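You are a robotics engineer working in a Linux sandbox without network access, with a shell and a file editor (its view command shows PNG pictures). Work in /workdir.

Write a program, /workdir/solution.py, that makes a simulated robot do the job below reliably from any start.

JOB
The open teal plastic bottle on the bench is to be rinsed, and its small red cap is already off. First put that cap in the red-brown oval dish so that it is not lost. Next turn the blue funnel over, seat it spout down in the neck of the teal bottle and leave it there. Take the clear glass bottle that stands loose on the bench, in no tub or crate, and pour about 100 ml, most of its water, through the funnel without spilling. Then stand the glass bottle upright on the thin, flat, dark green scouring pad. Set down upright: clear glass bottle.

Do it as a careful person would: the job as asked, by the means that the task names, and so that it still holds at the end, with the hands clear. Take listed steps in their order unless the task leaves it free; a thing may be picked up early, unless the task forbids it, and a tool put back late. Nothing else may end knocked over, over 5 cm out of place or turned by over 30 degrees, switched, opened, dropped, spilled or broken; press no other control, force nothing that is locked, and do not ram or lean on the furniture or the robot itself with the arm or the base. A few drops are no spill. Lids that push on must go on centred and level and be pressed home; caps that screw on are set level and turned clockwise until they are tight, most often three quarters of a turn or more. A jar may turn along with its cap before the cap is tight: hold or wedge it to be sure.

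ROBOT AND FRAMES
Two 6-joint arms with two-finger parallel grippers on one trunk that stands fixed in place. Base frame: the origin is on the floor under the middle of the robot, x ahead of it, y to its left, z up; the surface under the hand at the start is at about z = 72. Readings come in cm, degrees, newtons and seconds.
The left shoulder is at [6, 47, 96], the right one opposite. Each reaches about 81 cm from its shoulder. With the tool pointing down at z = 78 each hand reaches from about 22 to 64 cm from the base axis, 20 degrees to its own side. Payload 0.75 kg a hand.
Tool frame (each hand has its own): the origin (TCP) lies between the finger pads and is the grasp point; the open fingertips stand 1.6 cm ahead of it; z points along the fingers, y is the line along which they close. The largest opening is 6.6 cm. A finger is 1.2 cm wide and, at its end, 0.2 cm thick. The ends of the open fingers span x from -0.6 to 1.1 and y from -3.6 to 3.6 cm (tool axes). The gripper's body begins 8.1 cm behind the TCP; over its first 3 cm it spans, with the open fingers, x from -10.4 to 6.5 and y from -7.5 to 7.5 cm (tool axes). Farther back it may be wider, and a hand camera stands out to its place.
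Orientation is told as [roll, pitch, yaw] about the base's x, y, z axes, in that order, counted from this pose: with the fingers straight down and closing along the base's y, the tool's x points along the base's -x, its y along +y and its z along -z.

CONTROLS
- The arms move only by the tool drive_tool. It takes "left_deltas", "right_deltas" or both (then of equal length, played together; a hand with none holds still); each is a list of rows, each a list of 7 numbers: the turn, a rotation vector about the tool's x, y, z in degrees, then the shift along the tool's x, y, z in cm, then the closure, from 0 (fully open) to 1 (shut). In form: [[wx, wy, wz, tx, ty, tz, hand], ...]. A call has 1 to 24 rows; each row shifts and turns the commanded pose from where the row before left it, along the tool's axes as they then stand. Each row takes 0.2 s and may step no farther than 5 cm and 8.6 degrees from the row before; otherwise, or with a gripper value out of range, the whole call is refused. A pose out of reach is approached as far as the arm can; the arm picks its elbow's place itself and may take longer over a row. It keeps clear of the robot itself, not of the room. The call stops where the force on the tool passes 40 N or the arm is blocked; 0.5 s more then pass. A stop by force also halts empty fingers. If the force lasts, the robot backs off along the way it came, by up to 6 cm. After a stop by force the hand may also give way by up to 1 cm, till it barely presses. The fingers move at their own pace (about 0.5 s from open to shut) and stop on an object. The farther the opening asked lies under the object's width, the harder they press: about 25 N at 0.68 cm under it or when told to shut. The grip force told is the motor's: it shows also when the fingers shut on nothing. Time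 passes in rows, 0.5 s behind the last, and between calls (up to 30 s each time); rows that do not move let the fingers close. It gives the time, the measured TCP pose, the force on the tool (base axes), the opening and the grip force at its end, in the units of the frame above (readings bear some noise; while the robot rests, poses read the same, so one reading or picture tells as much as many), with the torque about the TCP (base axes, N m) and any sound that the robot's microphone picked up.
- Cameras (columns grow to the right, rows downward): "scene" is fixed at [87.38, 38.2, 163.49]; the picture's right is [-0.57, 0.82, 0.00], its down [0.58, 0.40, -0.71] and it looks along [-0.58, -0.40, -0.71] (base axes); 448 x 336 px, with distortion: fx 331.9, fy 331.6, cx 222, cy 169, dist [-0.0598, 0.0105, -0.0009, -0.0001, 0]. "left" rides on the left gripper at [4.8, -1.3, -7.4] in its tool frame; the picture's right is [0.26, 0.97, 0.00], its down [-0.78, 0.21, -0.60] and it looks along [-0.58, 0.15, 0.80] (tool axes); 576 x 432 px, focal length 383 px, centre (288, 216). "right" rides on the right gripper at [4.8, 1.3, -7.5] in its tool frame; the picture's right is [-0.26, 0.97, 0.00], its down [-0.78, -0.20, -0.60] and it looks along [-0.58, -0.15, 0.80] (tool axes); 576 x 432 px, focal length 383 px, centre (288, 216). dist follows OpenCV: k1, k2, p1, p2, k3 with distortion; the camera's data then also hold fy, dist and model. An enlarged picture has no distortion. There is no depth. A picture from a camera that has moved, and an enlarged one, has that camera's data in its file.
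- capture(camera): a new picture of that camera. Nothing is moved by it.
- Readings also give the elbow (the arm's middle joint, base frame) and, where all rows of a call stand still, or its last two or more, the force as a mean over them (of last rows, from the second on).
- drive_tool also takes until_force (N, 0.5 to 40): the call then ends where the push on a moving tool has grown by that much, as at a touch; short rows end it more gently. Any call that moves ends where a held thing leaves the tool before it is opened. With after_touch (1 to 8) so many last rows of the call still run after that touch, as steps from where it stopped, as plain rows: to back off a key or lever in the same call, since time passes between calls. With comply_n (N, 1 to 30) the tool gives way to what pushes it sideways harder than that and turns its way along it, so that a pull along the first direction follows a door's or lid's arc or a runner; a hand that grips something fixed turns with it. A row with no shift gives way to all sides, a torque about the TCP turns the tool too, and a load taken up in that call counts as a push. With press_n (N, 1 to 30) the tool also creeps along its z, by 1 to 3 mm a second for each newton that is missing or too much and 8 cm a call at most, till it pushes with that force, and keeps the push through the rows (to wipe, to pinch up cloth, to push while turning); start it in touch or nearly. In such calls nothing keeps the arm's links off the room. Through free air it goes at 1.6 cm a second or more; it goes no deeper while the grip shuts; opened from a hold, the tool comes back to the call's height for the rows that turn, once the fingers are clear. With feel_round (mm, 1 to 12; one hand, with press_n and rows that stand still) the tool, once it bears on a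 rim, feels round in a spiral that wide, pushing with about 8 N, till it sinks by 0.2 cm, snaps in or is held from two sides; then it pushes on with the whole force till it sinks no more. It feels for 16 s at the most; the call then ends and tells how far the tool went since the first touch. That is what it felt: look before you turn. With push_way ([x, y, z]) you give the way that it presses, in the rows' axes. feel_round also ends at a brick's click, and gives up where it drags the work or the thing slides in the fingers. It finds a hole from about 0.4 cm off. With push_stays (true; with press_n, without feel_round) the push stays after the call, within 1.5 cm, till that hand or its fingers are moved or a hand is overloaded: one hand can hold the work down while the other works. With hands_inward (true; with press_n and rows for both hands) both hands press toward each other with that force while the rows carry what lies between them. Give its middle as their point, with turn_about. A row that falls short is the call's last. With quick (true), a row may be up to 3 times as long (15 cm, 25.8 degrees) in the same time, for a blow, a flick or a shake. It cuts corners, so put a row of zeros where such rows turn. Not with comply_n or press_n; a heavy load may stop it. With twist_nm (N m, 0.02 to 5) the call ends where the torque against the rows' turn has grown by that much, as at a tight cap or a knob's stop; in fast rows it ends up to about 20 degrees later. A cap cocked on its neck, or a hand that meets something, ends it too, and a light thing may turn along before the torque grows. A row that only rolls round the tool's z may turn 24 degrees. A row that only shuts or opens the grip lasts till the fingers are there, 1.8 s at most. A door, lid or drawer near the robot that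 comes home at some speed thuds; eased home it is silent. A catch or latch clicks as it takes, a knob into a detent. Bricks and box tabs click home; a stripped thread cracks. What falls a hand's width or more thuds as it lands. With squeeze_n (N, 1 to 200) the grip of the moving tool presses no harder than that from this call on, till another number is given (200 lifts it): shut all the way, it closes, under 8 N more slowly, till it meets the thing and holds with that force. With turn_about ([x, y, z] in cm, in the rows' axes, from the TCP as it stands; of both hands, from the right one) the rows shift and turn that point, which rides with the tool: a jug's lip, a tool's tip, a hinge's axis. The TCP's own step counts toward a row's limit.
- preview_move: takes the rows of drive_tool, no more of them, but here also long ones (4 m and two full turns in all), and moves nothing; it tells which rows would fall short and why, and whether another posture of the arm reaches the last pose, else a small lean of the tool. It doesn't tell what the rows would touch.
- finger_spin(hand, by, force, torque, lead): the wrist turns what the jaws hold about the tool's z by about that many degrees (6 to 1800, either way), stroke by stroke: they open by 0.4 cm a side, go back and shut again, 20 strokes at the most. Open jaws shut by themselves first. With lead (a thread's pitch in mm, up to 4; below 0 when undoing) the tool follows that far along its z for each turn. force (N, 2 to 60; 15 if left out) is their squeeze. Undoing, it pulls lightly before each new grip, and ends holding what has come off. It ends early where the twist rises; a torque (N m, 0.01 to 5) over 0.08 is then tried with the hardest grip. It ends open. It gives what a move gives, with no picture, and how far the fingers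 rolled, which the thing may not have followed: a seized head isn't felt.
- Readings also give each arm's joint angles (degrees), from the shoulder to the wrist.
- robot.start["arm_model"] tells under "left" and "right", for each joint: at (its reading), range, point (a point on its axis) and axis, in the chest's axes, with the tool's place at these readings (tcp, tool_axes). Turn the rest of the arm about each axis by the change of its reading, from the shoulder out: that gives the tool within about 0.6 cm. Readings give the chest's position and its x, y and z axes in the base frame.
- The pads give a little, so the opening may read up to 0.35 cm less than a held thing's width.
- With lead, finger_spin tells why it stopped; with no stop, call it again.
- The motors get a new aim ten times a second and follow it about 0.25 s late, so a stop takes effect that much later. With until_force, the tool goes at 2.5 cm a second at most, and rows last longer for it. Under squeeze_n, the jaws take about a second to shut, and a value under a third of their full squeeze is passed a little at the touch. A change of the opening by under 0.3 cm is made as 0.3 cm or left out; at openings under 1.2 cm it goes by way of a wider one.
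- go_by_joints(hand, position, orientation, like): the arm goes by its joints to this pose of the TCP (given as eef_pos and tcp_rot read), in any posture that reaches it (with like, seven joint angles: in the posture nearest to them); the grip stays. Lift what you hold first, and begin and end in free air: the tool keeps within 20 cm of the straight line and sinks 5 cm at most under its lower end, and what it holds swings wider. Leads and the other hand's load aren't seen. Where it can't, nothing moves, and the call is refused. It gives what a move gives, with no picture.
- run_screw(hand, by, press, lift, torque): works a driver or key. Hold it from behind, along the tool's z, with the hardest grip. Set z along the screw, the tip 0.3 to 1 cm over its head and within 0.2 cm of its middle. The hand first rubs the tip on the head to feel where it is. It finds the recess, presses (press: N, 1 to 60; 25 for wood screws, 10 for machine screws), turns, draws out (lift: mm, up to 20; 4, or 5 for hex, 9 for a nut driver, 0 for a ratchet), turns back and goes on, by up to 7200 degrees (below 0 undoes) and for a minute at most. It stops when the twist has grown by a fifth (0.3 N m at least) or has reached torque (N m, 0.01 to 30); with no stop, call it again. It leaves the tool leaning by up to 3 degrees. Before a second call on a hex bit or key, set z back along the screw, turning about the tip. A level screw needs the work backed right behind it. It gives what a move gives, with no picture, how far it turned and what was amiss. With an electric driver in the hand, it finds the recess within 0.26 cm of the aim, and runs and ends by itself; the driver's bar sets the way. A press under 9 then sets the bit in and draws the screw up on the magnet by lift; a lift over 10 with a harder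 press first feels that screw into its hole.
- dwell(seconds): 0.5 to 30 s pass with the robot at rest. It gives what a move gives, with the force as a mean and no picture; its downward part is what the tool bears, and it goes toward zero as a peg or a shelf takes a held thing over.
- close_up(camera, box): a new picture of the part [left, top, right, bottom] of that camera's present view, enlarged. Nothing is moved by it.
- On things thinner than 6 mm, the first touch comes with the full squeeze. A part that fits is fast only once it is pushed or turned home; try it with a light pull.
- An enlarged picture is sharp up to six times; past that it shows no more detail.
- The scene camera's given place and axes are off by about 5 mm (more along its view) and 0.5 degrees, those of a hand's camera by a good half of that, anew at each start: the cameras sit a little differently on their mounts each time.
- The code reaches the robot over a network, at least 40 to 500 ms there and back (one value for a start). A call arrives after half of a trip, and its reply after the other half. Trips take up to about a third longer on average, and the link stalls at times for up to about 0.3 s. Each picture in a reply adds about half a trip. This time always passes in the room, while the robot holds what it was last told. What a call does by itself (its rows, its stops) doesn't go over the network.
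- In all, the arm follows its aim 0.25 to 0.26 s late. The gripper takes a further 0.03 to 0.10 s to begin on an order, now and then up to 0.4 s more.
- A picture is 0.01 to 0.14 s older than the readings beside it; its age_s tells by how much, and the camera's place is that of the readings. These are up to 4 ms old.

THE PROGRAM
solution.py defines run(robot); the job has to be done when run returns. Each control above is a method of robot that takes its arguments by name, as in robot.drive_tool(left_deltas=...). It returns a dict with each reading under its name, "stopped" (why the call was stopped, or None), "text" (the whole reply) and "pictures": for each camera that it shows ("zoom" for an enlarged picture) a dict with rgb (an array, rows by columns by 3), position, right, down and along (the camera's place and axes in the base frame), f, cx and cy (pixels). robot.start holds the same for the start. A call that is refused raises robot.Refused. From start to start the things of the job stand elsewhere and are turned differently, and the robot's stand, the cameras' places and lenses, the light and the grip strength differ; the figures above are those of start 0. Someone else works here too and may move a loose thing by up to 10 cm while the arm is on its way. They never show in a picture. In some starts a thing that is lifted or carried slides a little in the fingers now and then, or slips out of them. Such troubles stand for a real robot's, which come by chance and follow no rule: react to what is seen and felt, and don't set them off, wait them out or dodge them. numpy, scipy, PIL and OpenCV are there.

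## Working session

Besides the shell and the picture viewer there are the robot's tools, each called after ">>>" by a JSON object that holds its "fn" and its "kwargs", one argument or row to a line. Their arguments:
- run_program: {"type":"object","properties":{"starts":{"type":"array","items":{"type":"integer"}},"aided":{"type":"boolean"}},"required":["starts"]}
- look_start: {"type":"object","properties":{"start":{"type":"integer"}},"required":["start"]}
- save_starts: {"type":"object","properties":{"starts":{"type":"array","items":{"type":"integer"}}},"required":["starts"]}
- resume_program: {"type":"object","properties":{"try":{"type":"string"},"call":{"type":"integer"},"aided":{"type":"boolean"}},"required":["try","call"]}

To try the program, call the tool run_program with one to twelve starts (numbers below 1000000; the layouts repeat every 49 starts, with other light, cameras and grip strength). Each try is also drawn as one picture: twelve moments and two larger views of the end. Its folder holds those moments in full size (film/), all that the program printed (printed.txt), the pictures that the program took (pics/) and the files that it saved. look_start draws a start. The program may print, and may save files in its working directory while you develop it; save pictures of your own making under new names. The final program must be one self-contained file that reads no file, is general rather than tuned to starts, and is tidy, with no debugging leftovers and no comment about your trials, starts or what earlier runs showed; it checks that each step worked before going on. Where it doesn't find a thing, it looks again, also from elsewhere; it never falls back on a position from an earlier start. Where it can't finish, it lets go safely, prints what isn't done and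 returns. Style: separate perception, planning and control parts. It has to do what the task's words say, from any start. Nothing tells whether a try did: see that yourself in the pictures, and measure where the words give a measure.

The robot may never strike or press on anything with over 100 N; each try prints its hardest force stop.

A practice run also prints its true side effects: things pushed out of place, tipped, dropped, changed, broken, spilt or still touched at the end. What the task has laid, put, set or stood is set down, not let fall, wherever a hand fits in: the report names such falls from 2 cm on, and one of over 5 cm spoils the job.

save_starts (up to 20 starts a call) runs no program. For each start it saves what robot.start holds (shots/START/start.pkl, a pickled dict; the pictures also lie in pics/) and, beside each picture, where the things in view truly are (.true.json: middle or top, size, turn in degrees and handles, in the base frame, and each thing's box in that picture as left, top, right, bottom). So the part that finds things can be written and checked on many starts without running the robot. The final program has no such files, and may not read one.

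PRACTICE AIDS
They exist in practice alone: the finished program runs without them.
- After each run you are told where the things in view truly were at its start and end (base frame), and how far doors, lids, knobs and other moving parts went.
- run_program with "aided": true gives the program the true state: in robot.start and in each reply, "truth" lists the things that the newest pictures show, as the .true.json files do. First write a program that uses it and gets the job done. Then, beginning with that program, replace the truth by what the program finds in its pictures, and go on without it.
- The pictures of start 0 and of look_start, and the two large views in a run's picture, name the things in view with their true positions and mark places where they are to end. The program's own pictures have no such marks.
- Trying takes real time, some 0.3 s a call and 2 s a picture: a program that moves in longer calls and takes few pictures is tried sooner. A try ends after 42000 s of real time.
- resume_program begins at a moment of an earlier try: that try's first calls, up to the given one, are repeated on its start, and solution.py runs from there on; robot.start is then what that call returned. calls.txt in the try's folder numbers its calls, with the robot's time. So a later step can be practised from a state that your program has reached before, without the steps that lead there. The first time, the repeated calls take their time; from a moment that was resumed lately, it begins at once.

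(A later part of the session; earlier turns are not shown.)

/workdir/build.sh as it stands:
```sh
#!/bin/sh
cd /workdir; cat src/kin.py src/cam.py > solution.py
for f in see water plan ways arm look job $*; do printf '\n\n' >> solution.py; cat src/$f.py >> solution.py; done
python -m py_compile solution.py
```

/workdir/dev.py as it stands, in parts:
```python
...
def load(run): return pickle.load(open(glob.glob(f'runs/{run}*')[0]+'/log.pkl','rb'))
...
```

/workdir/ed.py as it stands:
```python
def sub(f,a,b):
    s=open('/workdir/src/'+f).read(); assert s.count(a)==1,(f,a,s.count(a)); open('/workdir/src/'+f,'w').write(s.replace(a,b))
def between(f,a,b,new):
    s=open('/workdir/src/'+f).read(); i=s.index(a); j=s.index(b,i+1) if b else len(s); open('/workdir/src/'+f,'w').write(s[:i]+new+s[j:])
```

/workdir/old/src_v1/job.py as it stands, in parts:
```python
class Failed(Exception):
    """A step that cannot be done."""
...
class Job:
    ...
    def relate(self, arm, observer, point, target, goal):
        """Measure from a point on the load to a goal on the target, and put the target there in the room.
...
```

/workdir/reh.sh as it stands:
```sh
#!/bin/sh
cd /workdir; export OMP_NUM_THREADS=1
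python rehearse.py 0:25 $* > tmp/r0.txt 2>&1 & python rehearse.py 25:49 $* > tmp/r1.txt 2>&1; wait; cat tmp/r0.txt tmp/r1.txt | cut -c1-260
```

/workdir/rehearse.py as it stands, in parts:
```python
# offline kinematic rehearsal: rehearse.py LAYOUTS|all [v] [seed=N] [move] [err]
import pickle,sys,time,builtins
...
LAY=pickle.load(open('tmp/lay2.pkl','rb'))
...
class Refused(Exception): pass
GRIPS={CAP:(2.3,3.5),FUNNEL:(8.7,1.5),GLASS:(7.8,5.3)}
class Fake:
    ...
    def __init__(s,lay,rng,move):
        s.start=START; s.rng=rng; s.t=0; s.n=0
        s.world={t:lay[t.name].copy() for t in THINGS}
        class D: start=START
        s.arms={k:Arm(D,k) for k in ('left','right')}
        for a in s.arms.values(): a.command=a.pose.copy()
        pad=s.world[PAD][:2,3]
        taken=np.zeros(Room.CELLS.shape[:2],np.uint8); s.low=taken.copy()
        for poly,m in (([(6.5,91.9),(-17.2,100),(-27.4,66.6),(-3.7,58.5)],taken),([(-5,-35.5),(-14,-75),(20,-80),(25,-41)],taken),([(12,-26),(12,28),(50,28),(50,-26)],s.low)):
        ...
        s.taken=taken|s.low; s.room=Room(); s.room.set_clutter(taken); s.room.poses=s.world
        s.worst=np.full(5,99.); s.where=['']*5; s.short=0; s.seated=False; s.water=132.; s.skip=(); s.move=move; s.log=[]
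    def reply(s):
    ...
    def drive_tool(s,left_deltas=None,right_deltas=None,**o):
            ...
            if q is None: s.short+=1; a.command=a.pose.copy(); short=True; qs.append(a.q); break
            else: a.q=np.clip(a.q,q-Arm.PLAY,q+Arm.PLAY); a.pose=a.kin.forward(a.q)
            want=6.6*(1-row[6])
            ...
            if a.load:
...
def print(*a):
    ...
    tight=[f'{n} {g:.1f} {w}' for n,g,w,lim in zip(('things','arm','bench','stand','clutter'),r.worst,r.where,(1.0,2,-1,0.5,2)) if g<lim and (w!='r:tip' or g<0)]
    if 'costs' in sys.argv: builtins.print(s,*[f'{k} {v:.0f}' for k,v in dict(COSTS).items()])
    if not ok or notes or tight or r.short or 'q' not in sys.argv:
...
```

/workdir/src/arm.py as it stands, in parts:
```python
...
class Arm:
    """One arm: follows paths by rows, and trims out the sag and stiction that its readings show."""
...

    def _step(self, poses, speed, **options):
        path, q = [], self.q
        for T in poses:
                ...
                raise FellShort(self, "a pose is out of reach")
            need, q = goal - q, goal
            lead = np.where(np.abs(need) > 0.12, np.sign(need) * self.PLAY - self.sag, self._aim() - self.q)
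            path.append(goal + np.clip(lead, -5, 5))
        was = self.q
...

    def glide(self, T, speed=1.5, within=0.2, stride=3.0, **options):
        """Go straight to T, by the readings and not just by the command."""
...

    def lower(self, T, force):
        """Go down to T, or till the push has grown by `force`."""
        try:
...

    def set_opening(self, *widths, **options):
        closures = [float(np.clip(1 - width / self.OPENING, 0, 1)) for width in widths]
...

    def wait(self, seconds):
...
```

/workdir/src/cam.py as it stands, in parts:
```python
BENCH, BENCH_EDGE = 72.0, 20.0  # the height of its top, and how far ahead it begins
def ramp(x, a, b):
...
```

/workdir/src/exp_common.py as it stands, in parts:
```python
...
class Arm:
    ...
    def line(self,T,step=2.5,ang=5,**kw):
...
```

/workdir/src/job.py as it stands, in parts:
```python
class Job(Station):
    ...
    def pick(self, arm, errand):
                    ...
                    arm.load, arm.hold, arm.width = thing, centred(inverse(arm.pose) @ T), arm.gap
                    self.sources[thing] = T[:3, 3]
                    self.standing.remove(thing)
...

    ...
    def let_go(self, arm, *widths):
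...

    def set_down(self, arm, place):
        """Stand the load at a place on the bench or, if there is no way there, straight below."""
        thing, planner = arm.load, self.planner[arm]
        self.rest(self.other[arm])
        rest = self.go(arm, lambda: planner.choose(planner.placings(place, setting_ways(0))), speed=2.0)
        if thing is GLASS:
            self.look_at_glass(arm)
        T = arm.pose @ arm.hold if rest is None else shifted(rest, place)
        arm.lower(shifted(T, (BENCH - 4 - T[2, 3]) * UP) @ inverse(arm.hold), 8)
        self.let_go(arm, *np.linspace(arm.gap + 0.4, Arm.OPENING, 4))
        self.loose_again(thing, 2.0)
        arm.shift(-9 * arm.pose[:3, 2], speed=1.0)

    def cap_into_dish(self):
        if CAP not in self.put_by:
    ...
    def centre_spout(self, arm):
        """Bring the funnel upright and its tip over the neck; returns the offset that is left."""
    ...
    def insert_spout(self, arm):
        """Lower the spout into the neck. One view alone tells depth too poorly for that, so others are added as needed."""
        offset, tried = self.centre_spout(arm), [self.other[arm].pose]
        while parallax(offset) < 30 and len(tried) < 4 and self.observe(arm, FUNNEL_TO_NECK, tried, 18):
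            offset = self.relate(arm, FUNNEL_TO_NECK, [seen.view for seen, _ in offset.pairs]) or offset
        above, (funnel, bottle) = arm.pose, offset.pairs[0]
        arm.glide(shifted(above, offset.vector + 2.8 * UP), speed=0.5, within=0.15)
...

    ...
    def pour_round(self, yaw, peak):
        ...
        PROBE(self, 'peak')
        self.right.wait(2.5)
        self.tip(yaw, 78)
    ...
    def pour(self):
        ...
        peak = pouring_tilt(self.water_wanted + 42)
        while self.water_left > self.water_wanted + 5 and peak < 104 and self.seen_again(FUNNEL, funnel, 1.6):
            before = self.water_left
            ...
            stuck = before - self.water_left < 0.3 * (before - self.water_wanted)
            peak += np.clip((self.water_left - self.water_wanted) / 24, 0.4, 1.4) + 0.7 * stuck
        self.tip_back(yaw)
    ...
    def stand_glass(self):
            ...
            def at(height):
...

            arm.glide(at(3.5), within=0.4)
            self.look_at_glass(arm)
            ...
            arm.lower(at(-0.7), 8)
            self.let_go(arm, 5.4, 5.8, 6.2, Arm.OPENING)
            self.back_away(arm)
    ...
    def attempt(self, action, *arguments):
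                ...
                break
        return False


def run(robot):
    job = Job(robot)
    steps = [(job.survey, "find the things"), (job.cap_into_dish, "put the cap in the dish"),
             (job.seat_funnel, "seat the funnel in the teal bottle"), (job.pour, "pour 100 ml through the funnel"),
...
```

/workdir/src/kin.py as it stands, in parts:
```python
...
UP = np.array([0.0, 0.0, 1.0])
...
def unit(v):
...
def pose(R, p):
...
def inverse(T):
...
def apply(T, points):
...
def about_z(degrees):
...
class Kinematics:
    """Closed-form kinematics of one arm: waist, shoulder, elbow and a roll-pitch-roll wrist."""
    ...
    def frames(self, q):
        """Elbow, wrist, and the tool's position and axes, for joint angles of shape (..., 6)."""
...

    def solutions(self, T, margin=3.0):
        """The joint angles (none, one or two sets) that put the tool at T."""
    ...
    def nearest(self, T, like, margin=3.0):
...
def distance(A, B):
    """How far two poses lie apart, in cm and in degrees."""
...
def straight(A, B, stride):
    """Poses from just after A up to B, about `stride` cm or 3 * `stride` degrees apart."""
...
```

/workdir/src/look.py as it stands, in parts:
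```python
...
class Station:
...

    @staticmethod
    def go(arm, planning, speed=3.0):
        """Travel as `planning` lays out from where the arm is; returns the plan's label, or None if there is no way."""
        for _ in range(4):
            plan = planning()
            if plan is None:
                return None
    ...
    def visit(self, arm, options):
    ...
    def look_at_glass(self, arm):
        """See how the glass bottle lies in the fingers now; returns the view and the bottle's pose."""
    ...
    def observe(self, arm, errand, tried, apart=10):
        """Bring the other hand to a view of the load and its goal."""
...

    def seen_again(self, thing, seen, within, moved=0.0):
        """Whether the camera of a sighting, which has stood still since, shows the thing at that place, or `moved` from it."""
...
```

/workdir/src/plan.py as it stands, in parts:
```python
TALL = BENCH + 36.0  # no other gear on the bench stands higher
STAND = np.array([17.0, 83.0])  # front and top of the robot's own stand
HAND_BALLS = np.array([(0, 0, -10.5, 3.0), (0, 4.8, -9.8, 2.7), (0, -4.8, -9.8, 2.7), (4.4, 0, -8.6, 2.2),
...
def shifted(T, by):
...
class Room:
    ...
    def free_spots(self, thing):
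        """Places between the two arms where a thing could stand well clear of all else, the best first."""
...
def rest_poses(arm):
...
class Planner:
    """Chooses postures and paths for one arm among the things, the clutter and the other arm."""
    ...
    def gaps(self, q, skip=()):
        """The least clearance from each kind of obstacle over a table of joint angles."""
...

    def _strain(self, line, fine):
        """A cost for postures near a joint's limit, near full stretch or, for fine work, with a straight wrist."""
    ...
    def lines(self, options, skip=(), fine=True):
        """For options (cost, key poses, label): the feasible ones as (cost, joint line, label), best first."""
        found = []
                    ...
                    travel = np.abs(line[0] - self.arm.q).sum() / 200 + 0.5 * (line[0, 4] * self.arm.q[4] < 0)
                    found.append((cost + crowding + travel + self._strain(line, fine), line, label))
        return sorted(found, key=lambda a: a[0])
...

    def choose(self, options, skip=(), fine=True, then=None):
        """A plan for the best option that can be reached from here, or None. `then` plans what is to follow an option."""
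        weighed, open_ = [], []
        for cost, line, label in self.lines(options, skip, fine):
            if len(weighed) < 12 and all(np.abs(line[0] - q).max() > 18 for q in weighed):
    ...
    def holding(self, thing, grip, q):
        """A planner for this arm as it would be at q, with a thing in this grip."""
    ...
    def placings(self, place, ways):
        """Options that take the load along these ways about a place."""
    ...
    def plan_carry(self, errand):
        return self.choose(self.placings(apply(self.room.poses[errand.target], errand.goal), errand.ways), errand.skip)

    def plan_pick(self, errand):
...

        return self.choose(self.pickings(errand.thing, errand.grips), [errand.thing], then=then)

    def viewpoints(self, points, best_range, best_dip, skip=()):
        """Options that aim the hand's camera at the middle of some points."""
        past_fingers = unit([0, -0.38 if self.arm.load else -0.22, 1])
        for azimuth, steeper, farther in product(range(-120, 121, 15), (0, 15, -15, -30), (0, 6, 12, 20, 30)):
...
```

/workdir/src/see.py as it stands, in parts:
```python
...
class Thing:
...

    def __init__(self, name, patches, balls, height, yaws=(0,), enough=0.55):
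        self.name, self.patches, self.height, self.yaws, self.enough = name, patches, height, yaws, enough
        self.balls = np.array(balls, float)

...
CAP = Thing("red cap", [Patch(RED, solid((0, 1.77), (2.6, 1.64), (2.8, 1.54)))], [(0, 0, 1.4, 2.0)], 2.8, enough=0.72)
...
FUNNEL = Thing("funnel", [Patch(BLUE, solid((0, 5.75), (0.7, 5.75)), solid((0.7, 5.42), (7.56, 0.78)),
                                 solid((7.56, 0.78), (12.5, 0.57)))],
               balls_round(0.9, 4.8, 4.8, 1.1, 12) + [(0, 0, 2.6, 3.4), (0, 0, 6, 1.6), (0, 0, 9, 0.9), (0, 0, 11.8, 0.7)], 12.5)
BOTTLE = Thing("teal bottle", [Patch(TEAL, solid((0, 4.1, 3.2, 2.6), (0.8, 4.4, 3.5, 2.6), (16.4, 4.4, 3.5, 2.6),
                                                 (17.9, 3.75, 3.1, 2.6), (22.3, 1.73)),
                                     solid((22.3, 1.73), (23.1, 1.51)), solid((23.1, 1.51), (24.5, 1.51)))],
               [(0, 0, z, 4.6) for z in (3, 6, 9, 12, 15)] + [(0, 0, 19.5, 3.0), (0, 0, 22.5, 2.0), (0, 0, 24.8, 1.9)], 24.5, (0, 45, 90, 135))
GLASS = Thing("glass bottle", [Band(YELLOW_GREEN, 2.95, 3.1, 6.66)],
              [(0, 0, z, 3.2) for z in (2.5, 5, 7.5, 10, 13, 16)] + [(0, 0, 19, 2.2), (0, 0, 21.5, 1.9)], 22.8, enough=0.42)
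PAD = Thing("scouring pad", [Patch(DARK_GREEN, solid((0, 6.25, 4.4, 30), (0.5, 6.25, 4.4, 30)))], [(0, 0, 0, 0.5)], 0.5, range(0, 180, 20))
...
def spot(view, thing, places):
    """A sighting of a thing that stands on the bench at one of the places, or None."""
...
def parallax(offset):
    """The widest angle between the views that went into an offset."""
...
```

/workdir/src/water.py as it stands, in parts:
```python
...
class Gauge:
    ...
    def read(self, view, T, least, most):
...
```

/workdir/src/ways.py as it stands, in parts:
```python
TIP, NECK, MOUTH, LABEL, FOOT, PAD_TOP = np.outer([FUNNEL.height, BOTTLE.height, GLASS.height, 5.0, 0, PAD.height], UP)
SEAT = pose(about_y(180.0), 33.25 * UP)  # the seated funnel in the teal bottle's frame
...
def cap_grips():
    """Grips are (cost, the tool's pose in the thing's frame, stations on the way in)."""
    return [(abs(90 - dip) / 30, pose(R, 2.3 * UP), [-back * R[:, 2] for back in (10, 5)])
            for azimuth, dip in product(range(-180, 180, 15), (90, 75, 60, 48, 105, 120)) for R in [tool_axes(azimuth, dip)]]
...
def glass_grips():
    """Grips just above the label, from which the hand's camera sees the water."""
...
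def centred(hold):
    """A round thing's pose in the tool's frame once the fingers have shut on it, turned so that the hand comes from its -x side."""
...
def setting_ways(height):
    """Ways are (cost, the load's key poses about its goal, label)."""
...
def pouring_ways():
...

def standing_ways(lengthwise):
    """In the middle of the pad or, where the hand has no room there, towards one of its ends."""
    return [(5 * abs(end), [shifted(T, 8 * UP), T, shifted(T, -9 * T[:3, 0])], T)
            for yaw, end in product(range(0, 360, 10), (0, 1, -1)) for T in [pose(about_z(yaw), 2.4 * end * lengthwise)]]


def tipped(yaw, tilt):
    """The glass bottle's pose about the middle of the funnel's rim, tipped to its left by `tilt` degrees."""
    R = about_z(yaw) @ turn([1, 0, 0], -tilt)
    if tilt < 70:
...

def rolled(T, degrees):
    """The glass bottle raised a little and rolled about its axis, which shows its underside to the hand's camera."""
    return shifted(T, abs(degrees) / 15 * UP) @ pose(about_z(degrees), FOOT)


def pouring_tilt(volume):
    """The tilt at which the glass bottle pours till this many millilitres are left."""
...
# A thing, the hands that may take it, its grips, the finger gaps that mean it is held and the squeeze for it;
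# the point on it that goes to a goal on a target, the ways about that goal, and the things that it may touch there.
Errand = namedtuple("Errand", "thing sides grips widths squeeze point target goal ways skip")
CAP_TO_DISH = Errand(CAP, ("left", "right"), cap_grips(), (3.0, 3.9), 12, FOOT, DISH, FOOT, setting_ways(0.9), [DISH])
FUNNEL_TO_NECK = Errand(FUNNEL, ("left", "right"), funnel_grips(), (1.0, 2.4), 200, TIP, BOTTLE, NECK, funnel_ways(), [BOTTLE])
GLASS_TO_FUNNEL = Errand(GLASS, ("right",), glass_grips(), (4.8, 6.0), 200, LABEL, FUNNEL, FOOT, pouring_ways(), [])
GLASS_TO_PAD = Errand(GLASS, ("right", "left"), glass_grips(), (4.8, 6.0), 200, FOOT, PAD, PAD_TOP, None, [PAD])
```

```bash
cd /workdir && python - <<'EOF'
from ed import *
sub('kin.py','''    def solutions(self, T''','''    def burden(self, q, load):
        """The torque (N m) that the arm's own weight and a load (kg) put on the shoulder."""
        elbow, wrist, tcp, _ = self.frames(q)
        lever = sum(mass * (point - self.shoulder) for mass, point in ((0.96, elbow), (1.01, wrist), (0.41 + load, tcp)))
        return 0.0981 * np.sum(lever * about_z(np.asarray(q, float)[..., 0] * self.sign[0])[..., 0], -1)

    def solutions(self, T''')
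sub('see.py','yaws=(0,), enough=0.55):\n        self.name, self.patches, self.height, self.yaws, self.enough = name, patches, height, yaws, enough\n',
 'yaws=(0,), enough=0.55, mass=0.0):\n        self.name, self.patches, self.height, self.yaws, self.enough, self.mass = name, patches, height, yaws, enough, mass\n')
sub('see.py','22.8, enough=0.42)','22.8, enough=0.42, mass=0.5)')
sub('plan.py',"STAND = np","EASY_LIFT, HARD_LIFT = 10.8, 12.0  # N m on a shoulder: up to the first it surely rises, past the second it may stall\nSTAND = np")
between('plan.py','    def _strain(','        """For options','''    def _strain(self, line, fine, lifted):
        """A cost for postures near a joint's limit or full stretch, too heavy to lift from or, for fine work, with a straight wrist."""
        room = np.minimum(line - self.kin.limits[:, 0], self.kin.limits[:, 1] - line).min()
        return (3 * ramp(room, 15, 3) ** 2 + 6 * ramp(line[:, 2].min(), 65, 35) ** 2
                + 5 * max(self.kin.burden(line, lifted).max() - EASY_LIFT, 0) ** 2
                + fine * 5 * ramp(np.abs(line[:, 4]).min(), 28, 5) ** 2)

    def lines(self, options, skip, fine, lifted):
''')
sub('plan.py','self._strain(line, fine)','self._strain(line, fine, lifted)')
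sub('plan.py','''            return False
        return np.all(self.gaps(q[::5])''','''            return False
        if self.arm.load and b[1] < a[1] - 1:
            burdens = self.kin.burden(np.vstack([self.arm.q, q]), self.arm.load.mass)
            if burdens.max() > max(burdens[0] + 0.2, HARD_LIFT):
                return False
        return np.all(self.gaps(q[::5])''')
sub('plan.py','''then=None):
        """A plan for the best option that can be reached from here, or None. `then` plans what is to follow an option."""''',
'''lifted=0.0, then=None):
        """A plan for the best option that can be reached from here, or None.

        `lifted` is the mass that has to be raised along an option, and `then` plans what is to follow it."""''')
sub('plan.py','self.lines(options, skip, fine)','self.lines(options, skip, fine, lifted)')
sub('plan.py','''        return self.choose(self.placings(apply(self.room.poses[errand.target], errand.goal), errand.ways), errand.skip)''',
'''        options = self.placings(apply(self.room.poses[errand.target], errand.goal), errand.ways)
        return self.choose(options, errand.skip, lifted=errand.thing.mass * (errand.target not in errand.skip))''')
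sub('plan.py','[errand.thing], then=then)','[errand.thing], lifted=errand.thing.mass, then=then)')
sub('ways.py','pose(R, 2.3 * UP)','pose(R, 2.55 * UP)')
between('ways.py','def standing_ways','def tipped','''def standing_ways(lengthwise):
    """In the middle of the pad or, where the hand has no room there, towards one of its ends.

    They slope down and away from the robot, so that the shoulder need not rise on them."""
    return [(5 * abs(end), [shifted(T, 9 * UP - 6 * T[:3, 0]), shifted(T, 4 * UP), T, shifted(T, -9 * T[:3, 0])], T)
            for yaw, end in product(range(0, 360, 10), (0, 1, -1)) for T in [pose(about_z(yaw), 2.4 * end * lengthwise)]]


''')
sub('arm.py','''    def _step(self, poses, speed, **options):
''','''    def _step(self, poses, speed, rise=True, **options):
        """Run through poses with each joint led by its friction. Without `rise`, the shoulder is not asked to lift."""
''')
sub('arm.py','''            need, q = goal - q, goal
''','''            goal[1] = goal[1] if rise else max(goal[1], q[1])
            need, q = goal - q, goal
''')
between('arm.py','    def lower(','    def set_opening','''    def lower(self, T):
        """Go down to T, or to a touch. Friction can feign a touch, so it has to be felt twice at one height."""
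        height = np.inf
        while self.pose[2, 3] < height - 0.3:
            try:
                return self._step(straight(self.pose, T, 1.0), 0.4, rise=False, until_force=8)
            except Dropped:
                raise
            except Stopped:
                height, felt = 0, 0

''')
between('arm.py','        height = np.inf','    def set_opening','''        touches = [np.inf]
        while len(touches) < 2 or touches[-1] < touches[-2] - 0.3:
            try:
                return self._step(straight(self.pose, T, 1.0), 0.4, rise=False, until_force=8)
            except Dropped:
                raise
            except Stopped:
                touches.append(self.pose[2, 3])

''')
sub('job.py','self.sources[thing] = T[:3, 3]','self.sources[thing] = np.r_[T[:2, 3], BENCH]')
between('job.py','    def set_down(','        self.let_go(arm, *np.linspace(arm.gap','''    def set_down(self, arm, place):
        """Stand the load at a place on the bench or, if there is no way there, on a free spot."""
        thing, planner = arm.load, self.planner[arm]
        self.rest(self.other[arm])
        for place in (place, *self.room.free_spots(thing)):
            rest = self.go(arm, lambda: planner.choose(planner.placings(place, setting_ways(0))), speed=2.0)
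            if rest is not None:
                break
        else:
            raise Failed(f"there is no safe place for the {thing.name}")
        if thing is GLASS:
            self.look_at_glass(arm)
        arm.lower(shifted(rest, place - 4 * UP) @ inverse(arm.hold))
''')
between('job.py','            arm.glide(at(3.5)','            self.let_go(arm, 5.4','''            rise = arm.kin.burden(arm.q, GLASS.mass) < EASY_LIFT - 0.5
            arm.glide(at(4.0), within=0.4, rise=rise)
            self.look_at_glass(arm)
            self.relate(arm, errand)
            arm.glide(at(2.0), speed=0.6, within=0.4, rise=rise)
            arm.lower(at(-0.7))
''')
sub('job.py','self.right.wait(2.5)','self.right.wait(np.clip((before - self.water_wanted) / 25, 0.6, 2.5))')
sub('job.py','self.water_wanted + 5 and','self.water_wanted + 4 and')
sub('job.py','/ 24, 0.4, 1.4)','/ 30, 0.3, 1.2)')
s=open('rehearse.py').read()
s=s.replace("GRIPS={CAP:(2.3","GRIPS={CAP:(2.55")
s=s.replace("            else: a.q=np.clip(a.q,q-Arm.PLAY","            if a.load and q[1]+Arm.PLAY[1]<a.q[1]-0.3:\n                M=a.kin.burden(a.q,a.load.mass-(132-s.water)/1000*(a.load is GLASS))\n                if M>s.lift[0]: s.lift=(M,k[0]+':'+STEP[0])\n            if 1: a.q=np.clip(a.q,q-Arm.PLAY")
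s=s.replace("s.short=0;","s.short=0; s.lift=(0,'');")
s=s.replace("    if 'costs' in sys.argv","    if r.lift[0]>11.2: tight.append('LIFT %.1f %s'%r.lift)\n    if 'costs' in sys.argv")
open('rehearse.py','w').write(s)
EOF
./build.sh hook && timeout 570 ./reh.sh q
```

```text
10 ok  411s lrr   Trying again: the funnel's spout has not gone into the neck. Trying again: the funnel's spout has not gone into the neck. (13)
11 ok  320s llr  LIFT 12.5 r:tip (11)
16 ok  332s llr  LIFT 11.8 r:tip (12)
bad 0
28 ok  347s llr  LIFT 11.4 r:tip (12)
29 ok  335s llr  things -0.3 r:back_away (12)
32 ok  342s llr  things 0.9 r:stand_glass (10)
44 ok  340s llr  LIFT 11.3 r:tip (13)
45 ok  337s llr  LIFT 12.1 r:tip (13)
bad 0
```

```bash
cd /workdir && python - <<'EOF'
from ed import *
sub('plan.py','lifted=errand.thing.mass * (errand.target not in errand.skip))','lifted=errand.lifted)')
sub('ways.py','the ways about that goal, and the things that it may touch there.','the ways about that goal, the things that it may touch there,\n# and the mass that has to be raised on those ways.')
sub('ways.py','goal ways skip")','goal ways skip lifted", defaults=[0.0])')
sub('ways.py','pouring_ways(), [])','pouring_ways(), [], GLASS.mass)')
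EOF
cat > t_pour.py <<'EOF'
from rehearse import *
for s in map(int,sys.argv[1].split(',')):
    r=Fake(LAY[s],np.random.default_rng(0),None); r.world[FUNNEL]=r.world[BOTTLE]@SEAT
    P=Planner(r.arms['right'],r.arms['left'],r.room); r.arms['left'].q=r.arms['left'].kin.solutions(rest_poses(r.arms['left'])[0])[0]
    builtins.print(s,'teal',r.world[BOTTLE][:2,3])
    H=P.holding(GLASS,glass_grips()[0][1],r.arms['right'].q)
    for yaw in range(-30,100,10):
        w=[(0,[tipped(yaw, tilt) for tilt in (0, 35, 70, 85, 100)] + [rolled(tipped(yaw, 80), -25)],yaw)]
        L=H.lines(H.placings(r.world[FUNNEL][:3,3],w),[],True,0.5)
        if L: c,line,_=L[0]; M=H.kin.burden(line,0.5); builtins.print('  ',yaw,f'cost {c:.1f} M {M.max():.1f} ({M[0]:.1f}..{M[-1]:.1f}) q5min {np.abs(line[:,4]).min():.0f} q3min {line[:,2].min():.0f}',line[0],line[-1],H.gaps(line))
        else: builtins.print('  ',yaw,None)
EOF
python t_pour.py 11,45,16; python - <<'EOF'
import pickle,numpy as np
L=pickle.load(open('/workdir/tmp/lay2.pkl','rb'))
print(sorted([(round(float(np.hypot(*(L[s]['teal bottle'][:2,3]-[6,-47])))),s) for s in range(49)])[::-1])
EOF
```

```text
11 teal [53.  6.]
   -30 None
   -20 cost 35.4 M 13.1 (11.7..13.1) q5min 85 q3min 40 [ 60.9  31.8  48.5 -68.7  84.9  77.7] [  60.4   56.4   41.8 -107.8  107.6   21.6] [ 2.  36.5 27.8 20.5 28. ]
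   -10 cost 27.1 M 12.9 (11.5..12.9) q5min 70 q3min 55 [ 56.7  25.6  58.7 -66.4  70.4  76. ] [  58.1   49.3   55.5 -108.    98.2   31.8] [ 1.8 39.9 27.8 22.5 26.3]
   0 cost 24.7 M 12.8 (11.5..12.8) q5min 56 q3min 63 [ 51.9  22.5  63.7 -62.8  56.2  70.8] [  55.3   45.    63.7 -111.3   87.9   39.5] [ 1.9 43.1 27.8 23.5 25.2]
   10 cost 26.1 M 12.9 (11.7..12.9) q5min 43 q3min 64 [ 46.7  22.   64.4 -55.3  43.1  60.9] [  52.1   42.5   68.3 -116.7   77.4   46.7] [ 2.  44.4 27.8 24.6 24.9]
   20 cost 31.9 M 13.1 (12.2..13.1) q5min 33 q3min 61 [ 41.7  24.2  60.9 -40.   32.8  42.9] [  48.6   41.7   69.9 -123.9   66.9   54. ] [ 1.8 44.9 27.8 25.6 26. ]
   30 cost 42.0 M 13.5 (12.9..13.5) q5min 27 q3min 53 [ 37.3  29.2  52.7 -14.3  28.9  15.1] [  45.    42.4   68.5 -132.7   56.6   62.3] [ 1.9 45.  27.8 26.4 27.2]
   40 cost 61.8 M 14.0 (13.7..14.0) q5min 17 q3min 37 [ 33.7  38.5  36.7  10.2  35.4 -10.5] [  41.8   44.8   64.1 -143.6   46.7   72.4] [ 2.  45.  27.8 26.7 24.1]
   50 None
   60 None
   70 None
   80 None
   90 None
45 teal [52.6  3.1]
   -30 cost 30.8 M 12.8 (11.4..12.8) q5min 96 q3min 38 [ 63.1  32.5  47.1 -70.8  96.4  81.3] [  61.    56.4   41.7 -107.7  117.6   18.1] [ 2.  35.8 27.8 20.4 38.9]
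   -20 cost 19.0 M 12.5 (11.0..12.5) q5min 82 q3min 56 [ 59.6  24.4  60.6 -69.   82.   81.7] [  59.3   48.4   57.3 -105.6  108.7   29.4] [ 1.9 39.3 27.8 22.2 36.4]
   -10 cost 15.3 M 12.2 (10.7..12.2) q5min 68 q3min 66 [ 55.2  19.4  68.4 -67.3  67.6  78.8] [  56.8   43.1   67.2 -107.5   98.7   37.5] [ 1.8 42.6 27.8 23.  34.6]
   0 cost 14.1 M 12.2 (10.8..12.2) q5min 53 q3min 72 [ 50.   16.9  72.2 -64.   53.2  72.9] [  53.8   39.6   73.8 -112.    88.4   44.5] [ 2.  45.5 27.8 23.8 33.5]
   10 cost 15.8 M 12.3 (11.1..12.3) q5min 40 q3min 72 [ 44.5  16.8  72.3 -56.4  39.8  62.4] [  50.4   37.6   77.5 -118.3   78.    51.2] [ 1.9 46.  27.8 24.9 33.1]
   20 cost 20.3 M 12.6 (11.6..12.6) q5min 29 q3min 69 [ 39.3  19.1  68.8 -39.8  29.1  42.9] [  46.7   37.1   78.5 -126.4   67.8   58.6] [ 1.8 46.  27.8 26.  33.4]
   30 cost 27.9 M 13.0 (12.3..13.0) q5min 23 q3min 61 [ 34.8  24.   61.3 -10.7  25.2  11.3] [  43.    37.9   77.  -136.2   58.    67.1] [ 2.  46.  27.8 27.  34.7]
   40 cost 44.0 M 13.5 (13.1..13.5) q5min 13 q3min 48 [ 31.2  31.8  48.4  16.1  31.  -16.9] [  39.7   40.2   72.7 -147.9   48.9   77.6] [ 1.9 46.  27.8 27.7 33.6]
   50 None
   60 None
   70 None
   80 None
   90 None
16 teal [51.7  3. ]
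   -30 cost 27.1 M 12.7 (11.3..12.7) q5min 97 q3min 42 [ 64.   31.   49.7 -70.8  96.9  82.6] [  61.8   54.6   45.2 -106.8  118.8   19.7] [ 1.9 35.8 27.8 20.7 36.6]
   -20 cost 16.4 M 12.3 (10.8..12.3) q5min 83 q3min 58 [ 60.5  23.1  62.7 -69.2  82.6  82.7] [  60.    47.    59.8 -105.   109.7   30.5] [ 1.8 39.3 27.8 21.9 33.2]
   -10 cost 12.7 M 12.1 (10.6..12.1) q5min 68 q3min 68 [ 56.   18.1  70.4 -67.7  68.1  79.8] [  57.6   41.9   69.5 -107.1   99.7   38.3] [ 1.9 42.6 27.8 22.6 30.7]
   0 cost 11.9 M 12.0 (10.6..12.0) q5min 54 q3min 74 [ 50.8  15.5  74.2 -64.7  53.7  74.1] [  54.6   38.5   75.9 -111.7   89.4   45.1] [ 1.9 45.3 27.8 23.4 29.6]
   10 cost 13.5 M 12.1 (10.9..12.1) q5min 40 q3min 75 [ 45.3  15.3  74.5 -57.6  40.   64. ] [  51.1   36.4   79.7 -118.1   79.    51.8] [ 1.8 46.  27.8 24.4 29.2]
   20 cost 16.9 M 12.4 (11.4..12.4) q5min 29 q3min 71 [ 40.   17.5  71.3 -41.7  28.9  45. ] [  47.4   35.8   80.8 -126.3   68.9   59.1] [ 1.9 46.  27.8 25.7 29.4]
   30 cost 23.9 M 12.8 (12.0..12.8) q5min 23 q3min 64 [ 35.3  22.1  64.3 -12.3  24.2  13.1] [  43.7   36.6   79.4 -136.1   59.2   67.6] [ 1.9 46.  27.8 26.8 30.6]
   40 cost 38.4 M 13.3 (12.9..13.3) q5min 13 q3min 52 [ 31.7  29.4  52.4  16.1  29.3 -17. ] [  40.2   38.7   75.4 -147.9   50.2   77.9] [ 1.8 46.  27.8 27.7 31.2]
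   50 None
   60 None
   70 None
   80 None
   90 None
[(71, 11), (68, 45), (68, 16), (66, 28), (65, 44), (65, 26), (63, 37), (63, 31), (60, 29), (59, 42), (58, 25), (58, 0), (56, 47), (56, 36), (56, 5), (55, 40), (54, 48), (54, 30), (53, 34), (52, 3), (51, 32), (51, 22), (51, 18), (51, 6), (50, 33), (50, 8), (50, 4), (49, 43), (49, 20), (49, 10), (47, 46), (47, 35), (47, 15), (47, 13), (47, 1), (46, 38), (46, 21), (45, 27), (45, 23), (45, 17), (45, 9), (44, 41), (44, 39), (44, 24), (44, 12), (43, 19), (43, 7), (43, 2), (42, 14)]
```

```bash
cd /workdir && cat > t_pour2.py <<'EOF'
from rehearse import *
for s in map(int,sys.argv[1].split(',')):
    r=Fake(LAY[s],np.random.default_rng(0),None); r.world[FUNNEL]=r.world[BOTTLE]@SEAT; k=r.arms['right'].kin
    for yaw in (0,10):
      for g in (0,1):
        hold=centred(inverse(glass_grips()[g][1])); q=np.array([50,20,60,-60,50,70.])
        builtins.print(s,yaw,g,end=': ')
        for tilt,roll in ((0,0),(20,0),(38,0),(54,0),(68,0),(78,0),(84,0),(94,0),(79,-25),(83,-25),(81,-12)):
            q=k.nearest(shifted(rolled(tipped(yaw,tilt),roll),r.world[FUNNEL][:3,3])@inverse(hold),q); builtins.print(f'{tilt}:{q[1]:.0f}/{k.burden(q,0.5):.1f}',end=' ')
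        builtins.print()
EOF
python t_pour2.py 11,45,28
```

```text
11 0 0: 0:22/11.5 20:27/11.8 38:30/12.0 54:34/12.2 68:37/12.4 78:37/12.3 84:36/12.3 94:36/12.3 79:45/12.8 83:44/12.7 81:40/12.5 
11 0 1: 0:24/11.6 20:29/12.0 38:33/12.3 54:37/12.5 68:40/12.7 78:40/12.6 84:40/12.6 94:40/12.6 79:49/13.1 83:48/13.0 81:43/12.8 
11 10 0: 0:22/11.7 20:25/11.9 38:28/12.1 54:31/12.3 68:34/12.4 78:34/12.4 84:34/12.4 94:33/12.4 79:43/12.9 83:42/12.8 81:37/12.6 
11 10 1: 0:24/11.8 20:27/12.1 38:31/12.4 54:34/12.5 68:37/12.7 78:37/12.7 84:37/12.6 94:37/12.6 79:46/13.1 83:45/13.1 81:40/12.8 
45 0 0: 0:17/10.8 20:21/11.1 38:25/11.4 54:28/11.6 68:31/11.7 78:31/11.7 84:31/11.7 94:31/11.6 79:40/12.2 83:39/12.1 81:35/11.9 
45 0 1: 0:18/10.9 20:23/11.3 38:27/11.6 54:31/11.8 68:34/12.0 78:34/12.0 84:34/11.9 94:34/11.9 79:43/12.4 83:42/12.4 81:38/12.1 
45 10 0: 0:17/11.1 20:20/11.3 38:23/11.5 54:26/11.7 68:29/11.8 78:29/11.8 84:29/11.8 94:28/11.8 79:38/12.3 83:37/12.3 81:32/12.0 
45 10 1: 0:18/11.2 20:22/11.5 38:25/11.7 54:28/11.9 68:31/12.1 78:32/12.0 84:32/12.0 94:31/12.0 79:40/12.5 83:39/12.5 81:35/12.2 
28 0 0: 0:12/10.3 20:15/10.6 38:19/10.8 54:22/11.0 68:25/11.2 78:26/11.2 84:25/11.1 94:25/11.1 79:34/11.7 83:34/11.6 81:29/11.3 
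28 0 1: 0:13/10.4 20:17/10.7 38:21/11.0 54:24/11.2 68:28/11.4 78:28/11.4 84:28/11.4 94:28/11.4 79:37/11.9 83:36/11.8 81:32/11.6 
28 10 0: 0:13/10.7 20:16/10.9 38:18/11.1 54:21/11.2 68:24/11.4 78:24/11.4 84:24/11.3 94:24/11.3 79:33/11.9 83:33/11.9 81:28/11.5 
28 10 1: 0:15/10.9 20:17/11.1 38:20/11.3 54:23/11.4 68:26/11.6 78:27/11.6 84:27/11.6 94:26/11.5 79:35/12.1 83:35/12.0 81:30/11.7 
```

```bash
cd /workdir && python - <<'EOF'
from ed import *
sub('ways.py','''raised a little and rolled about its axis, which shows its underside to the hand's camera."""
    return shifted(T, abs(degrees) / 15 * UP)''','''rolled about its axis, which shows its underside to the hand's camera, and raised so that the wrist stays."""
    return shifted(T, 0.33 * abs(degrees) * UP)''')
sub('arm.py','np.clip(lead, -5, 5)','np.clip(lead, -4, 4)')
EOF
python t_pour2.py 11 | head -2; python rehearse.py 10 v | sed -n '/seat_funnel/,/pour/p' | cut -c1-150 | head -50; python rehearse.py 29 v | sed -n '/stand_glass/,$p' | cut -c1-150
```

```text
11 0 0: 0:22/11.5 20:27/11.8 38:30/12.0 54:34/12.2 68:37/12.4 78:37/12.3 84:36/12.3 94:36/12.3 79:41/12.7 83:40/12.6 81:38/12.4 
11 0 1: 0:24/11.6 20:29/12.0 38:33/12.3 54:37/12.5 68:40/12.7 78:40/12.6 84:40/12.6 94:40/12.6 79:46/13.0 83:44/12.9 81:42/12.7 
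[62s c34] seat_funnel
[62s c34] rest left
  plan left 1.5 [  0. -11.  78.   0. 112.   0.] [46.  46.  44.5 37.3  9.5]
[67s c35] rest right
  plan left None
  plan right 6.1 [ 50.  46. 105.  15. -52.  -7.] [ 5.3 46.   5.7 11.4 27.1]
[67s c35] pick right 
[67s c35] inspect right funnel
[67s c35] rest left
  plan right 1.0 [47. 35. 59. -0. 72.  2.] [11.2 45.  22.7 27.6 26.3]
  plan right 5.6 [ 50.  46. 105.  15. -52.  -7.] [ 5.3 46.   5.7 11.5 27. ]
[76s c37] close_in right funnel   
[92s c51] rest left
[92s c51] rest right
  plan right 1.6 [ 47.  15. 116.  61. -75. 138.] [17.5 46.  22.8 21.7 23.6]
[92s c51] line_up right 
[92s c51] rest left
  plan right 1.6 [ 47.  15. 116.  61. -75. 138.] [17.5 46.  22.8 21.7 23.6]
  plan left 3.2 [ 47.  19.  76.  37.  39. -48.] [23.4 11.8 34.6 31.1 23.8]
  plan left 7.5 [ 37.  -5.  71.  23.  82. -34.] [45.6 37.1 49.9 39.4 28.2]
  plan left 15.9 [ 80.  15.  53. -22.  78.  33.] [37.9 18.7 45.5 34.6 32. ]
  plan left 20.7 [108.  21.  67. -54.  82.  82.] [41.1 23.  37.9 26.9 38.7]
Trying again: the funnel's spout has not gone into the neck.
[127s c66] seat_funnel
[127s c66] rest left
  plan left 1.6 [  0. -11.  78.   0. 112.   0.] [46.  46.  44.5 37.3  9.5]
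[134s c68] rest right
  plan right 0.0 [ 47.  15. 116.  62. -75. 138.] [17.6 46.  22.8 21.7 23.6]
[134s c68] line_up right 
[134s c68] rest left
  plan right 0.0 [ 47.  15. 116.  62. -75. 138.] [17.6 46.  22.8 21.7 23.6]
  plan left 3.2 [ 47.  19.  77.  37.  39. -48.] [23.4 11.8 34.6 31.1 23.8]
  plan left 7.5 [ 37.  -5.  71.  23.  82. -34.] [45.7 37.  49.9 39.4 28.2]
  plan left 15.9 [ 80.  15.  53. -22.  78.  33.] [37.7 18.7 45.5 34.7 32. ]
  plan left 17.7 [109.  20.  68. -54.  82.  82.] [41.1 23.1 38.  27.  38.6]
Trying again: the funnel's spout has not gone into the neck.
[159s c81] seat_funnel
[159s c81] rest left
  plan left 1.6 [  0. -11.  78.   0. 112.   0.] [46.  46.  44.5 37.3  9.5]
[165s c83] rest right
  plan right 0.0 [ 47.  15. 116.  61. -75. 138.] [17.5 46.  22.8 21.7 23.6]
[165s c83] line_up right 
[165s c83] rest left
  plan right 0.0 [ 47.  15. 116.  61. -75. 138.] [17.5 46.  22.8 21.7 23.6]
  plan left 3.2 [ 47.  19.  77.  37.  39. -48.] [23.4 11.7 34.6 31.1 23.8]
  plan left 7.5 [ 38.  -5.  71.  23.  81. -34.] [45.5 36.7 49.7 39.4 28.3]
[186s c95] back_away right
[191s c98] rest right
  plan right 3.4 [  0. -11.  78.   0. 112.   0.] [21.9 46.  44.5 37.3 26.5]
[200s c100] pour
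[293s c158] stand_glass
[293s c158] rest left
  plan left 0.7 [  0. -11.  78.   0. 112.   0.] [41.5 46.  44.5 37.3 13.2]
[297s c159] rest right
  plan right 27.8 [ 21.  46.  78. -85. -45.  62.] [ 2.6 46.   8.8 27.7  7.9]
[297s c159] line_up right 
[297s c159] rest left
  plan right 27.8 [ 21.  46.  78. -85. -45.  62.] [ 2.6 46.   8.8 27.7  7.9]
  plan left 0.9 [ 39.  28.  71.  11.  58. -25.] [ 5.2 16.7 22.9 29.9 20.6]
[317s c169] back_away right
[322s c172] rest left
  plan left 0.9 [  0. -11.  78.   0. 112.   0.] [41.5 46.  44.5 37.3 13.2]
[326s c173] rest right
  plan right 4.4 [  0. -11.  78.   0. 112.   0.] [36.6 46.  44.5 37.3 20.8]
The job is done.
29 ok  334s llr  things -0.3 r:back_away (11)
bad 0
```

```bash
cd /workdir && python - <<'EOF'
from ed import *
between('ways.py','def rolled','def pouring_tilt','''def rolled(T, degrees):
    """The glass bottle rolled about its axis, which shows its underside to the hand's camera, and shifted so that the wrist stays."""
    return shifted(T, abs(degrees) * (0.34 * UP - 0.07 * T[:3, 0])) @ pose(about_z(degrees), FOOT)


''')
between('job.py','        offset, tried = self.centre_spout','        above, (funnel','''        observer, offset = self.other[arm], self.centre_spout(arm)
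        tried = [observer.pose]

        def with_new_view():
            return self.relate(arm, FUNNEL_TO_NECK, [seen.view for seen, _ in offset.pairs]) or offset

        while parallax(offset) < 30 and len(tried) < 4 and self.observe(arm, FUNNEL_TO_NECK, tried, 18):
            offset = with_new_view()
        if self.has_moved(offset.pairs[0][0].view):
            self.visit(observer, [(0, tried[:1], True)])
            offset = with_new_view()
''')
sub('look.py','    def seen_again(','''    @staticmethod
    def has_moved(view):
        """Whether a view's camera has been moved since."""
        return view.hand is not None and distance(view.hand.pose @ view.hand.mount, view.frame)[0] > 1.0

    def seen_again(''')
EOF
python t_pour2.py 11 | head -2; timeout 570 ./reh.sh q move seed=3
```

```text
11 0 0: 0:22/11.5 20:27/11.8 38:30/12.0 54:34/12.2 68:37/12.4 78:37/12.3 84:36/12.3 94:36/12.3 79:39/12.4 83:38/12.3 81:37/12.3 
11 0 1: 0:24/11.6 20:29/12.0 38:33/12.3 54:37/12.5 68:40/12.7 78:40/12.6 84:40/12.6 94:40/12.6 79:43/12.7 83:42/12.6 81:41/12.6 
 1 ok  364s mllr   Trying again: the dish is not where it was. ('moved', 'oval dish', 21, [6.3, 3.8]) (14)
 4 BAD 101s ml   Giving up: the oval dish cannot be made out. ('moved', 'oval dish', 24, [3.7, 2.1]) (6)
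 5 ok  353s lmlr   Trying again: the funnel's spout has not gone into the neck. ('moved', 'teal bottle', 59, [-4.3, 1.8]) (11)
 7 ok  355s llmr  LIFT 11.2 r:line_up/glass ('moved', 'scouring pad', 161, [-6.2, -3.5]) (11)
 8 ok  434s llrmr  things 0.9 r:close_in/glass; LIFT 13.4 r:pick/glass Trying again: the glass bottle cannot be seen standing on the pad. ('moved', 'glass bottle', 173, [0.6, 7.3]) (17)
 9 ok  372s mllr   Trying again: the dish is not where it was. ('moved', 'oval dish', 9, [2.7, 3.5]) (13)
10 ok  514s lmrrr  things -0.3 r:rest; LIFT 12.6 r:set_down Trying again: the funnel's spout has not gone into the neck. Trying again: the funnel's spout has not gone into the neck. Trying again: the funnel's spout has not gone into the neck. ('moved', 'scouri
11 ok  326s llmr  LIFT 12.4 r:tip ('moved', 'scouring pad', 98, [1.0, -9.3]) (10)
12 ok  440s mllrr  things 0.5 r:stand_glass; LIFT 11.7 l:set_down Trying again: the way to the teal bottle is blocked. ('moved', 'teal bottle', 18, [-4.1, -7.3]) (15)
13 ok  325s llmr  LIFT 11.2 r:line_up/glass ('moved', 'scouring pad', 66, [-4.5, -0.1]) (12)
16 ok  333s lmlr  LIFT 11.3 r:tip ('moved', 'glass bottle', 43, [-5.2, -4.0]) (11)
17 ok  347s mllr   Trying again: the dish is not where it was. ('moved', 'oval dish', 21, [4.8, 3.0]) (12)
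bad 1
29 ok  331s mllr  things -0.3 r:back_away ('moved', 'funnel', 7, [-8.4, 0.3]) (11)
33 ok  356s mllr   Trying again: the dish is not where it was. ('moved', 'oval dish', 10, [6.2, 1.2]) (12)
34 ok  342s mllr   Trying again: the dish is not where it was. ('moved', 'oval dish', 19, [4.8, 7.6]) (11)
35 ok  349s mllr   Trying again: the dish is not where it was. ('moved', 'oval dish', 13, [1.4, 4.2]) (14)
38 ok  340s mllr   Trying again: the dish is not where it was. ('moved', 'oval dish', 8, [5.9, 7.6]) (10)
40 ok  395s lmlrr  things 0.9 r:line_up/funnel ('moved', 'teal bottle', 49, [-1.3, 3.8]) (15)
42 ok  415s llrmr  LIFT 13.6 r:pick/glass Trying again: the glass bottle cannot be seen standing on the pad. ('moved', 'glass bottle', 169, [1.8, 7.9]) (16)
43 ok  346s llmr  things -1.1 r:stand_glass ('moved', 'scouring pad', 139, [-4.5, 1.6]) (10)
45 ok  355s lmlr  LIFT 11.7 r:tip ('moved', 'funnel', 41, [0.5, 9.4]) (13)
47 ok  354s mllr   Trying again: the dish is not where it was. ('moved', 'oval dish', 10, [-0.1, -7.5]) (12)
bad 0
```

```bash
cd /workdir
grep -n "has_moved\|with_new_view\|0.34 \* UP" src/*.py; python rehearse.py 4 v move seed=3 | cut -c1-150 | tail -32; python rehearse.py 10 v move seed=3 | sed -n '/line_up/,/pour/p' | cut -c1-150 | head -24
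```

```text
src/job.py:187:        def with_new_view():
src/job.py:191:            offset = with_new_view()
src/job.py:192:        if self.has_moved(offset.pairs[0][0].view):
src/job.py:194:            offset = with_new_view()
src/look.py:156:    def has_moved(view):
src/ways.py:69:    return shifted(T, abs(degrees) * (0.34 * UP - 0.07 * T[:3, 0])) @ pose(about_z(degrees), FOOT)
[28s c8] inspect left red cap
[28s c8] rest right
  plan left 0.9 [ 65.   5. 112.  -2.  48.   6.] [16.4 46.  18.7  8.3 25.5]
  plan left 6.2 [ 61.  44.  64.   0.  73. 151.] [ 4.7 40.7 11.  10.1 24.4]
[40s c11] close_in left red cap   
[54s c24] rest left
[54s c24] rest right
  plan left 3.9 [ 47.   9. 123.  -0.  48. 155.] [23.8 46.   9.3  8.7 16. ]
[54s c24] rest right
  plan left 3.9 [ 47.   9. 123.  -0.  48. 155.] [23.8 46.   9.3  8.7 16. ]
[58s c25] inspect left oval dish
[58s c25] rest right
  plan left 0.6 [ 58.  22.  81.  -8.  90. 149.] [16.8 45.6 20.4 15.4 24. ]
[60s c26] rest right
  plan left 0.6 [ 71.  -1. 100. -15.  84. 103.] [24.9 46.  27.2 17.  27.2]
[63s c27] rest right
  plan left 0.6 [ 66. -29. 125. -12.  74.  53.] [25.3 46.  27.2 16.4 19.9]
[65s c28] hunt oval dish
  plan right 2.7 [ 34.  -5.  82.   4.  94. -26.] [20.1 43.6 40.  32.4 30.2]
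  plan right 0.5 [ 28. -34. 107.  -3. 111. -33.] [18.6 46.  39.7 28.7 33.6]
[71s c30] rest right
  plan right 0.6 [  0. -22.  88.   0. 113.   0.] [21.8 46.  44.5 35.1 26.8]
  plan left 0.9 [ 28. -24. 136.   9.  56. -36.] [18.  46.  20.4 13.4  8.9]
[77s c32] rest right
  plan left 2.2 [ 81. -27. 149. -36.  51.  87.] [16.3 46.  17.2  6.4 21.3]
Giving up: the oval dish cannot be made out.
[81s c33] set_down left 
[81s c33] rest right
  plan left 9.0 [ 61.  45.  64.  -0.  71. 145.] [ 4.9 41.5  8.4 11.3 24.4]
Not done: put the cap in the dish; seat the funnel in the teal bottle; pour 100 ml through the funnel; stand the glass bottle on the pad.
 4 BAD 101s ml   Giving up: the oval dish cannot be made out. ('moved', 'oval dish', 24, [3.7, 2.1]) (5)
bad 1
[92s c51] line_up right 
[92s c51] rest left
  plan right 1.6 [ 47.  15. 116.  61. -75. 138.] [17.6 46.  22.8 21.7 23.5]
  plan left 3.2 [ 47.  19.  76.  37.  39. -48.] [23.4 11.8 34.6 31.1 23.8]
  plan left 7.5 [ 37.  -5.  71.  23.  82. -34.] [45.6 37.  49.9 39.4 28.3]
  plan left 15.9 [ 80.  15.  53. -22.  78.  33.] [37.9 18.7 45.5 34.6 32. ]
  plan left 20.7 [108.  21.  68. -54.  82.  82.] [41.  23.  37.9 26.9 38.7]
Trying again: the funnel's spout has not gone into the neck.
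[127s c66] seat_funnel
[127s c66] rest left
  plan left 1.6 [  0. -11.  78.   0. 112.   0.] [46.  46.  44.5 37.3  9.5]
[133s c68] rest right
  plan right 0.0 [ 47.  15. 116.  61. -75. 138.] [17.5 46.  22.8 21.6 23.5]
[133s c68] line_up right 
[133s c68] rest left
  plan right 0.0 [ 47.  15. 116.  61. -75. 138.] [17.5 46.  22.8 21.6 23.5]
  plan left 3.2 [ 47.  19.  77.  38.  39. -48.] [23.4 11.7 34.5 31.1 23.8]
  plan left 7.5 [ 37.  -6.  71.  24.  81. -35.] [45.5 37.  49.8 39.4 28.1]
  plan left 15.9 [ 80.  15.  53. -22.  78.  33.] [38.1 18.6 45.3 34.5 32. ]
  plan left 20.7 [108.  21.  68. -54.  81.  82.] [40.9 23.  37.7 26.7 38.7]
Trying again: the funnel's spout has not gone into the neck.
[158s c81] seat_funnel
[158s c81] rest left
  plan left 1.6 [  0. -11.  78.   0. 112.   0.] [46.  46.  44.5 37.3  9.5]
```

```bash
cd /workdir && python - <<'EOF'
from ed import *
between('look.py','    @staticmethod\n    def has_moved','    def seen_again(','')
sub('job.py','if self.has_moved(offset.pairs[0][0].view):','if len(tried) > 1 and distance(observer.pose @ observer.mount, offset.pairs[0][0].view.frame)[0] > 1.0:')
sub('plan.py','unit([0, -0.38 if self.arm.load else -0.22, 1])','unit([0.4, -0.3, 1] if self.arm.load else [0, -0.22, 1])')
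EOF
python rehearse.py 4,10 move seed=3 | cut -c1-250; python rehearse.py 10,1,9,17,33 move seed=3 | cut -c1-250; python rehearse.py 10 | cut -c1-250; ./build.sh hook
```

```text
 4 ok  354s mllr   Trying again: the dish is not where it was. ('moved', 'oval dish', 24, [3.7, 2.1]) (11)
10 ok  494s lmrrr  things -0.3 r:rest; LIFT 12.6 r:set_down Trying again: the funnel's spout has not gone into the neck. Trying again: the funnel's spout has not gone into the neck. Trying again: the way to the scouring pad is blocked. ('moved', 'sco
bad 0
10 ok  494s lmrrr  things -0.3 r:rest; LIFT 12.6 r:set_down Trying again: the funnel's spout has not gone into the neck. Trying again: the funnel's spout has not gone into the neck. Trying again: the way to the scouring pad is blocked. ('moved', 'sco
 1 ok  359s mllr   Trying again: the dish is not where it was. ('moved', 'oval dish', 21, [6.3, 3.8]) (14)
 9 ok  362s mllr   Trying again: the dish is not where it was. ('moved', 'oval dish', 9, [2.7, 3.5]) (12)
17 ok  344s mllr   Trying again: the dish is not where it was. ('moved', 'oval dish', 21, [4.8, 3.0]) (11)
33 ok  341s mllr   Trying again: the dish is not where it was. ('moved', 'oval dish', 10, [6.2, 1.2]) (12)
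bad 0
10 ok  413s lrr   Trying again: the funnel's spout has not gone into the neck. Trying again: the funnel's spout has not gone into the neck. (12)
bad 0
```

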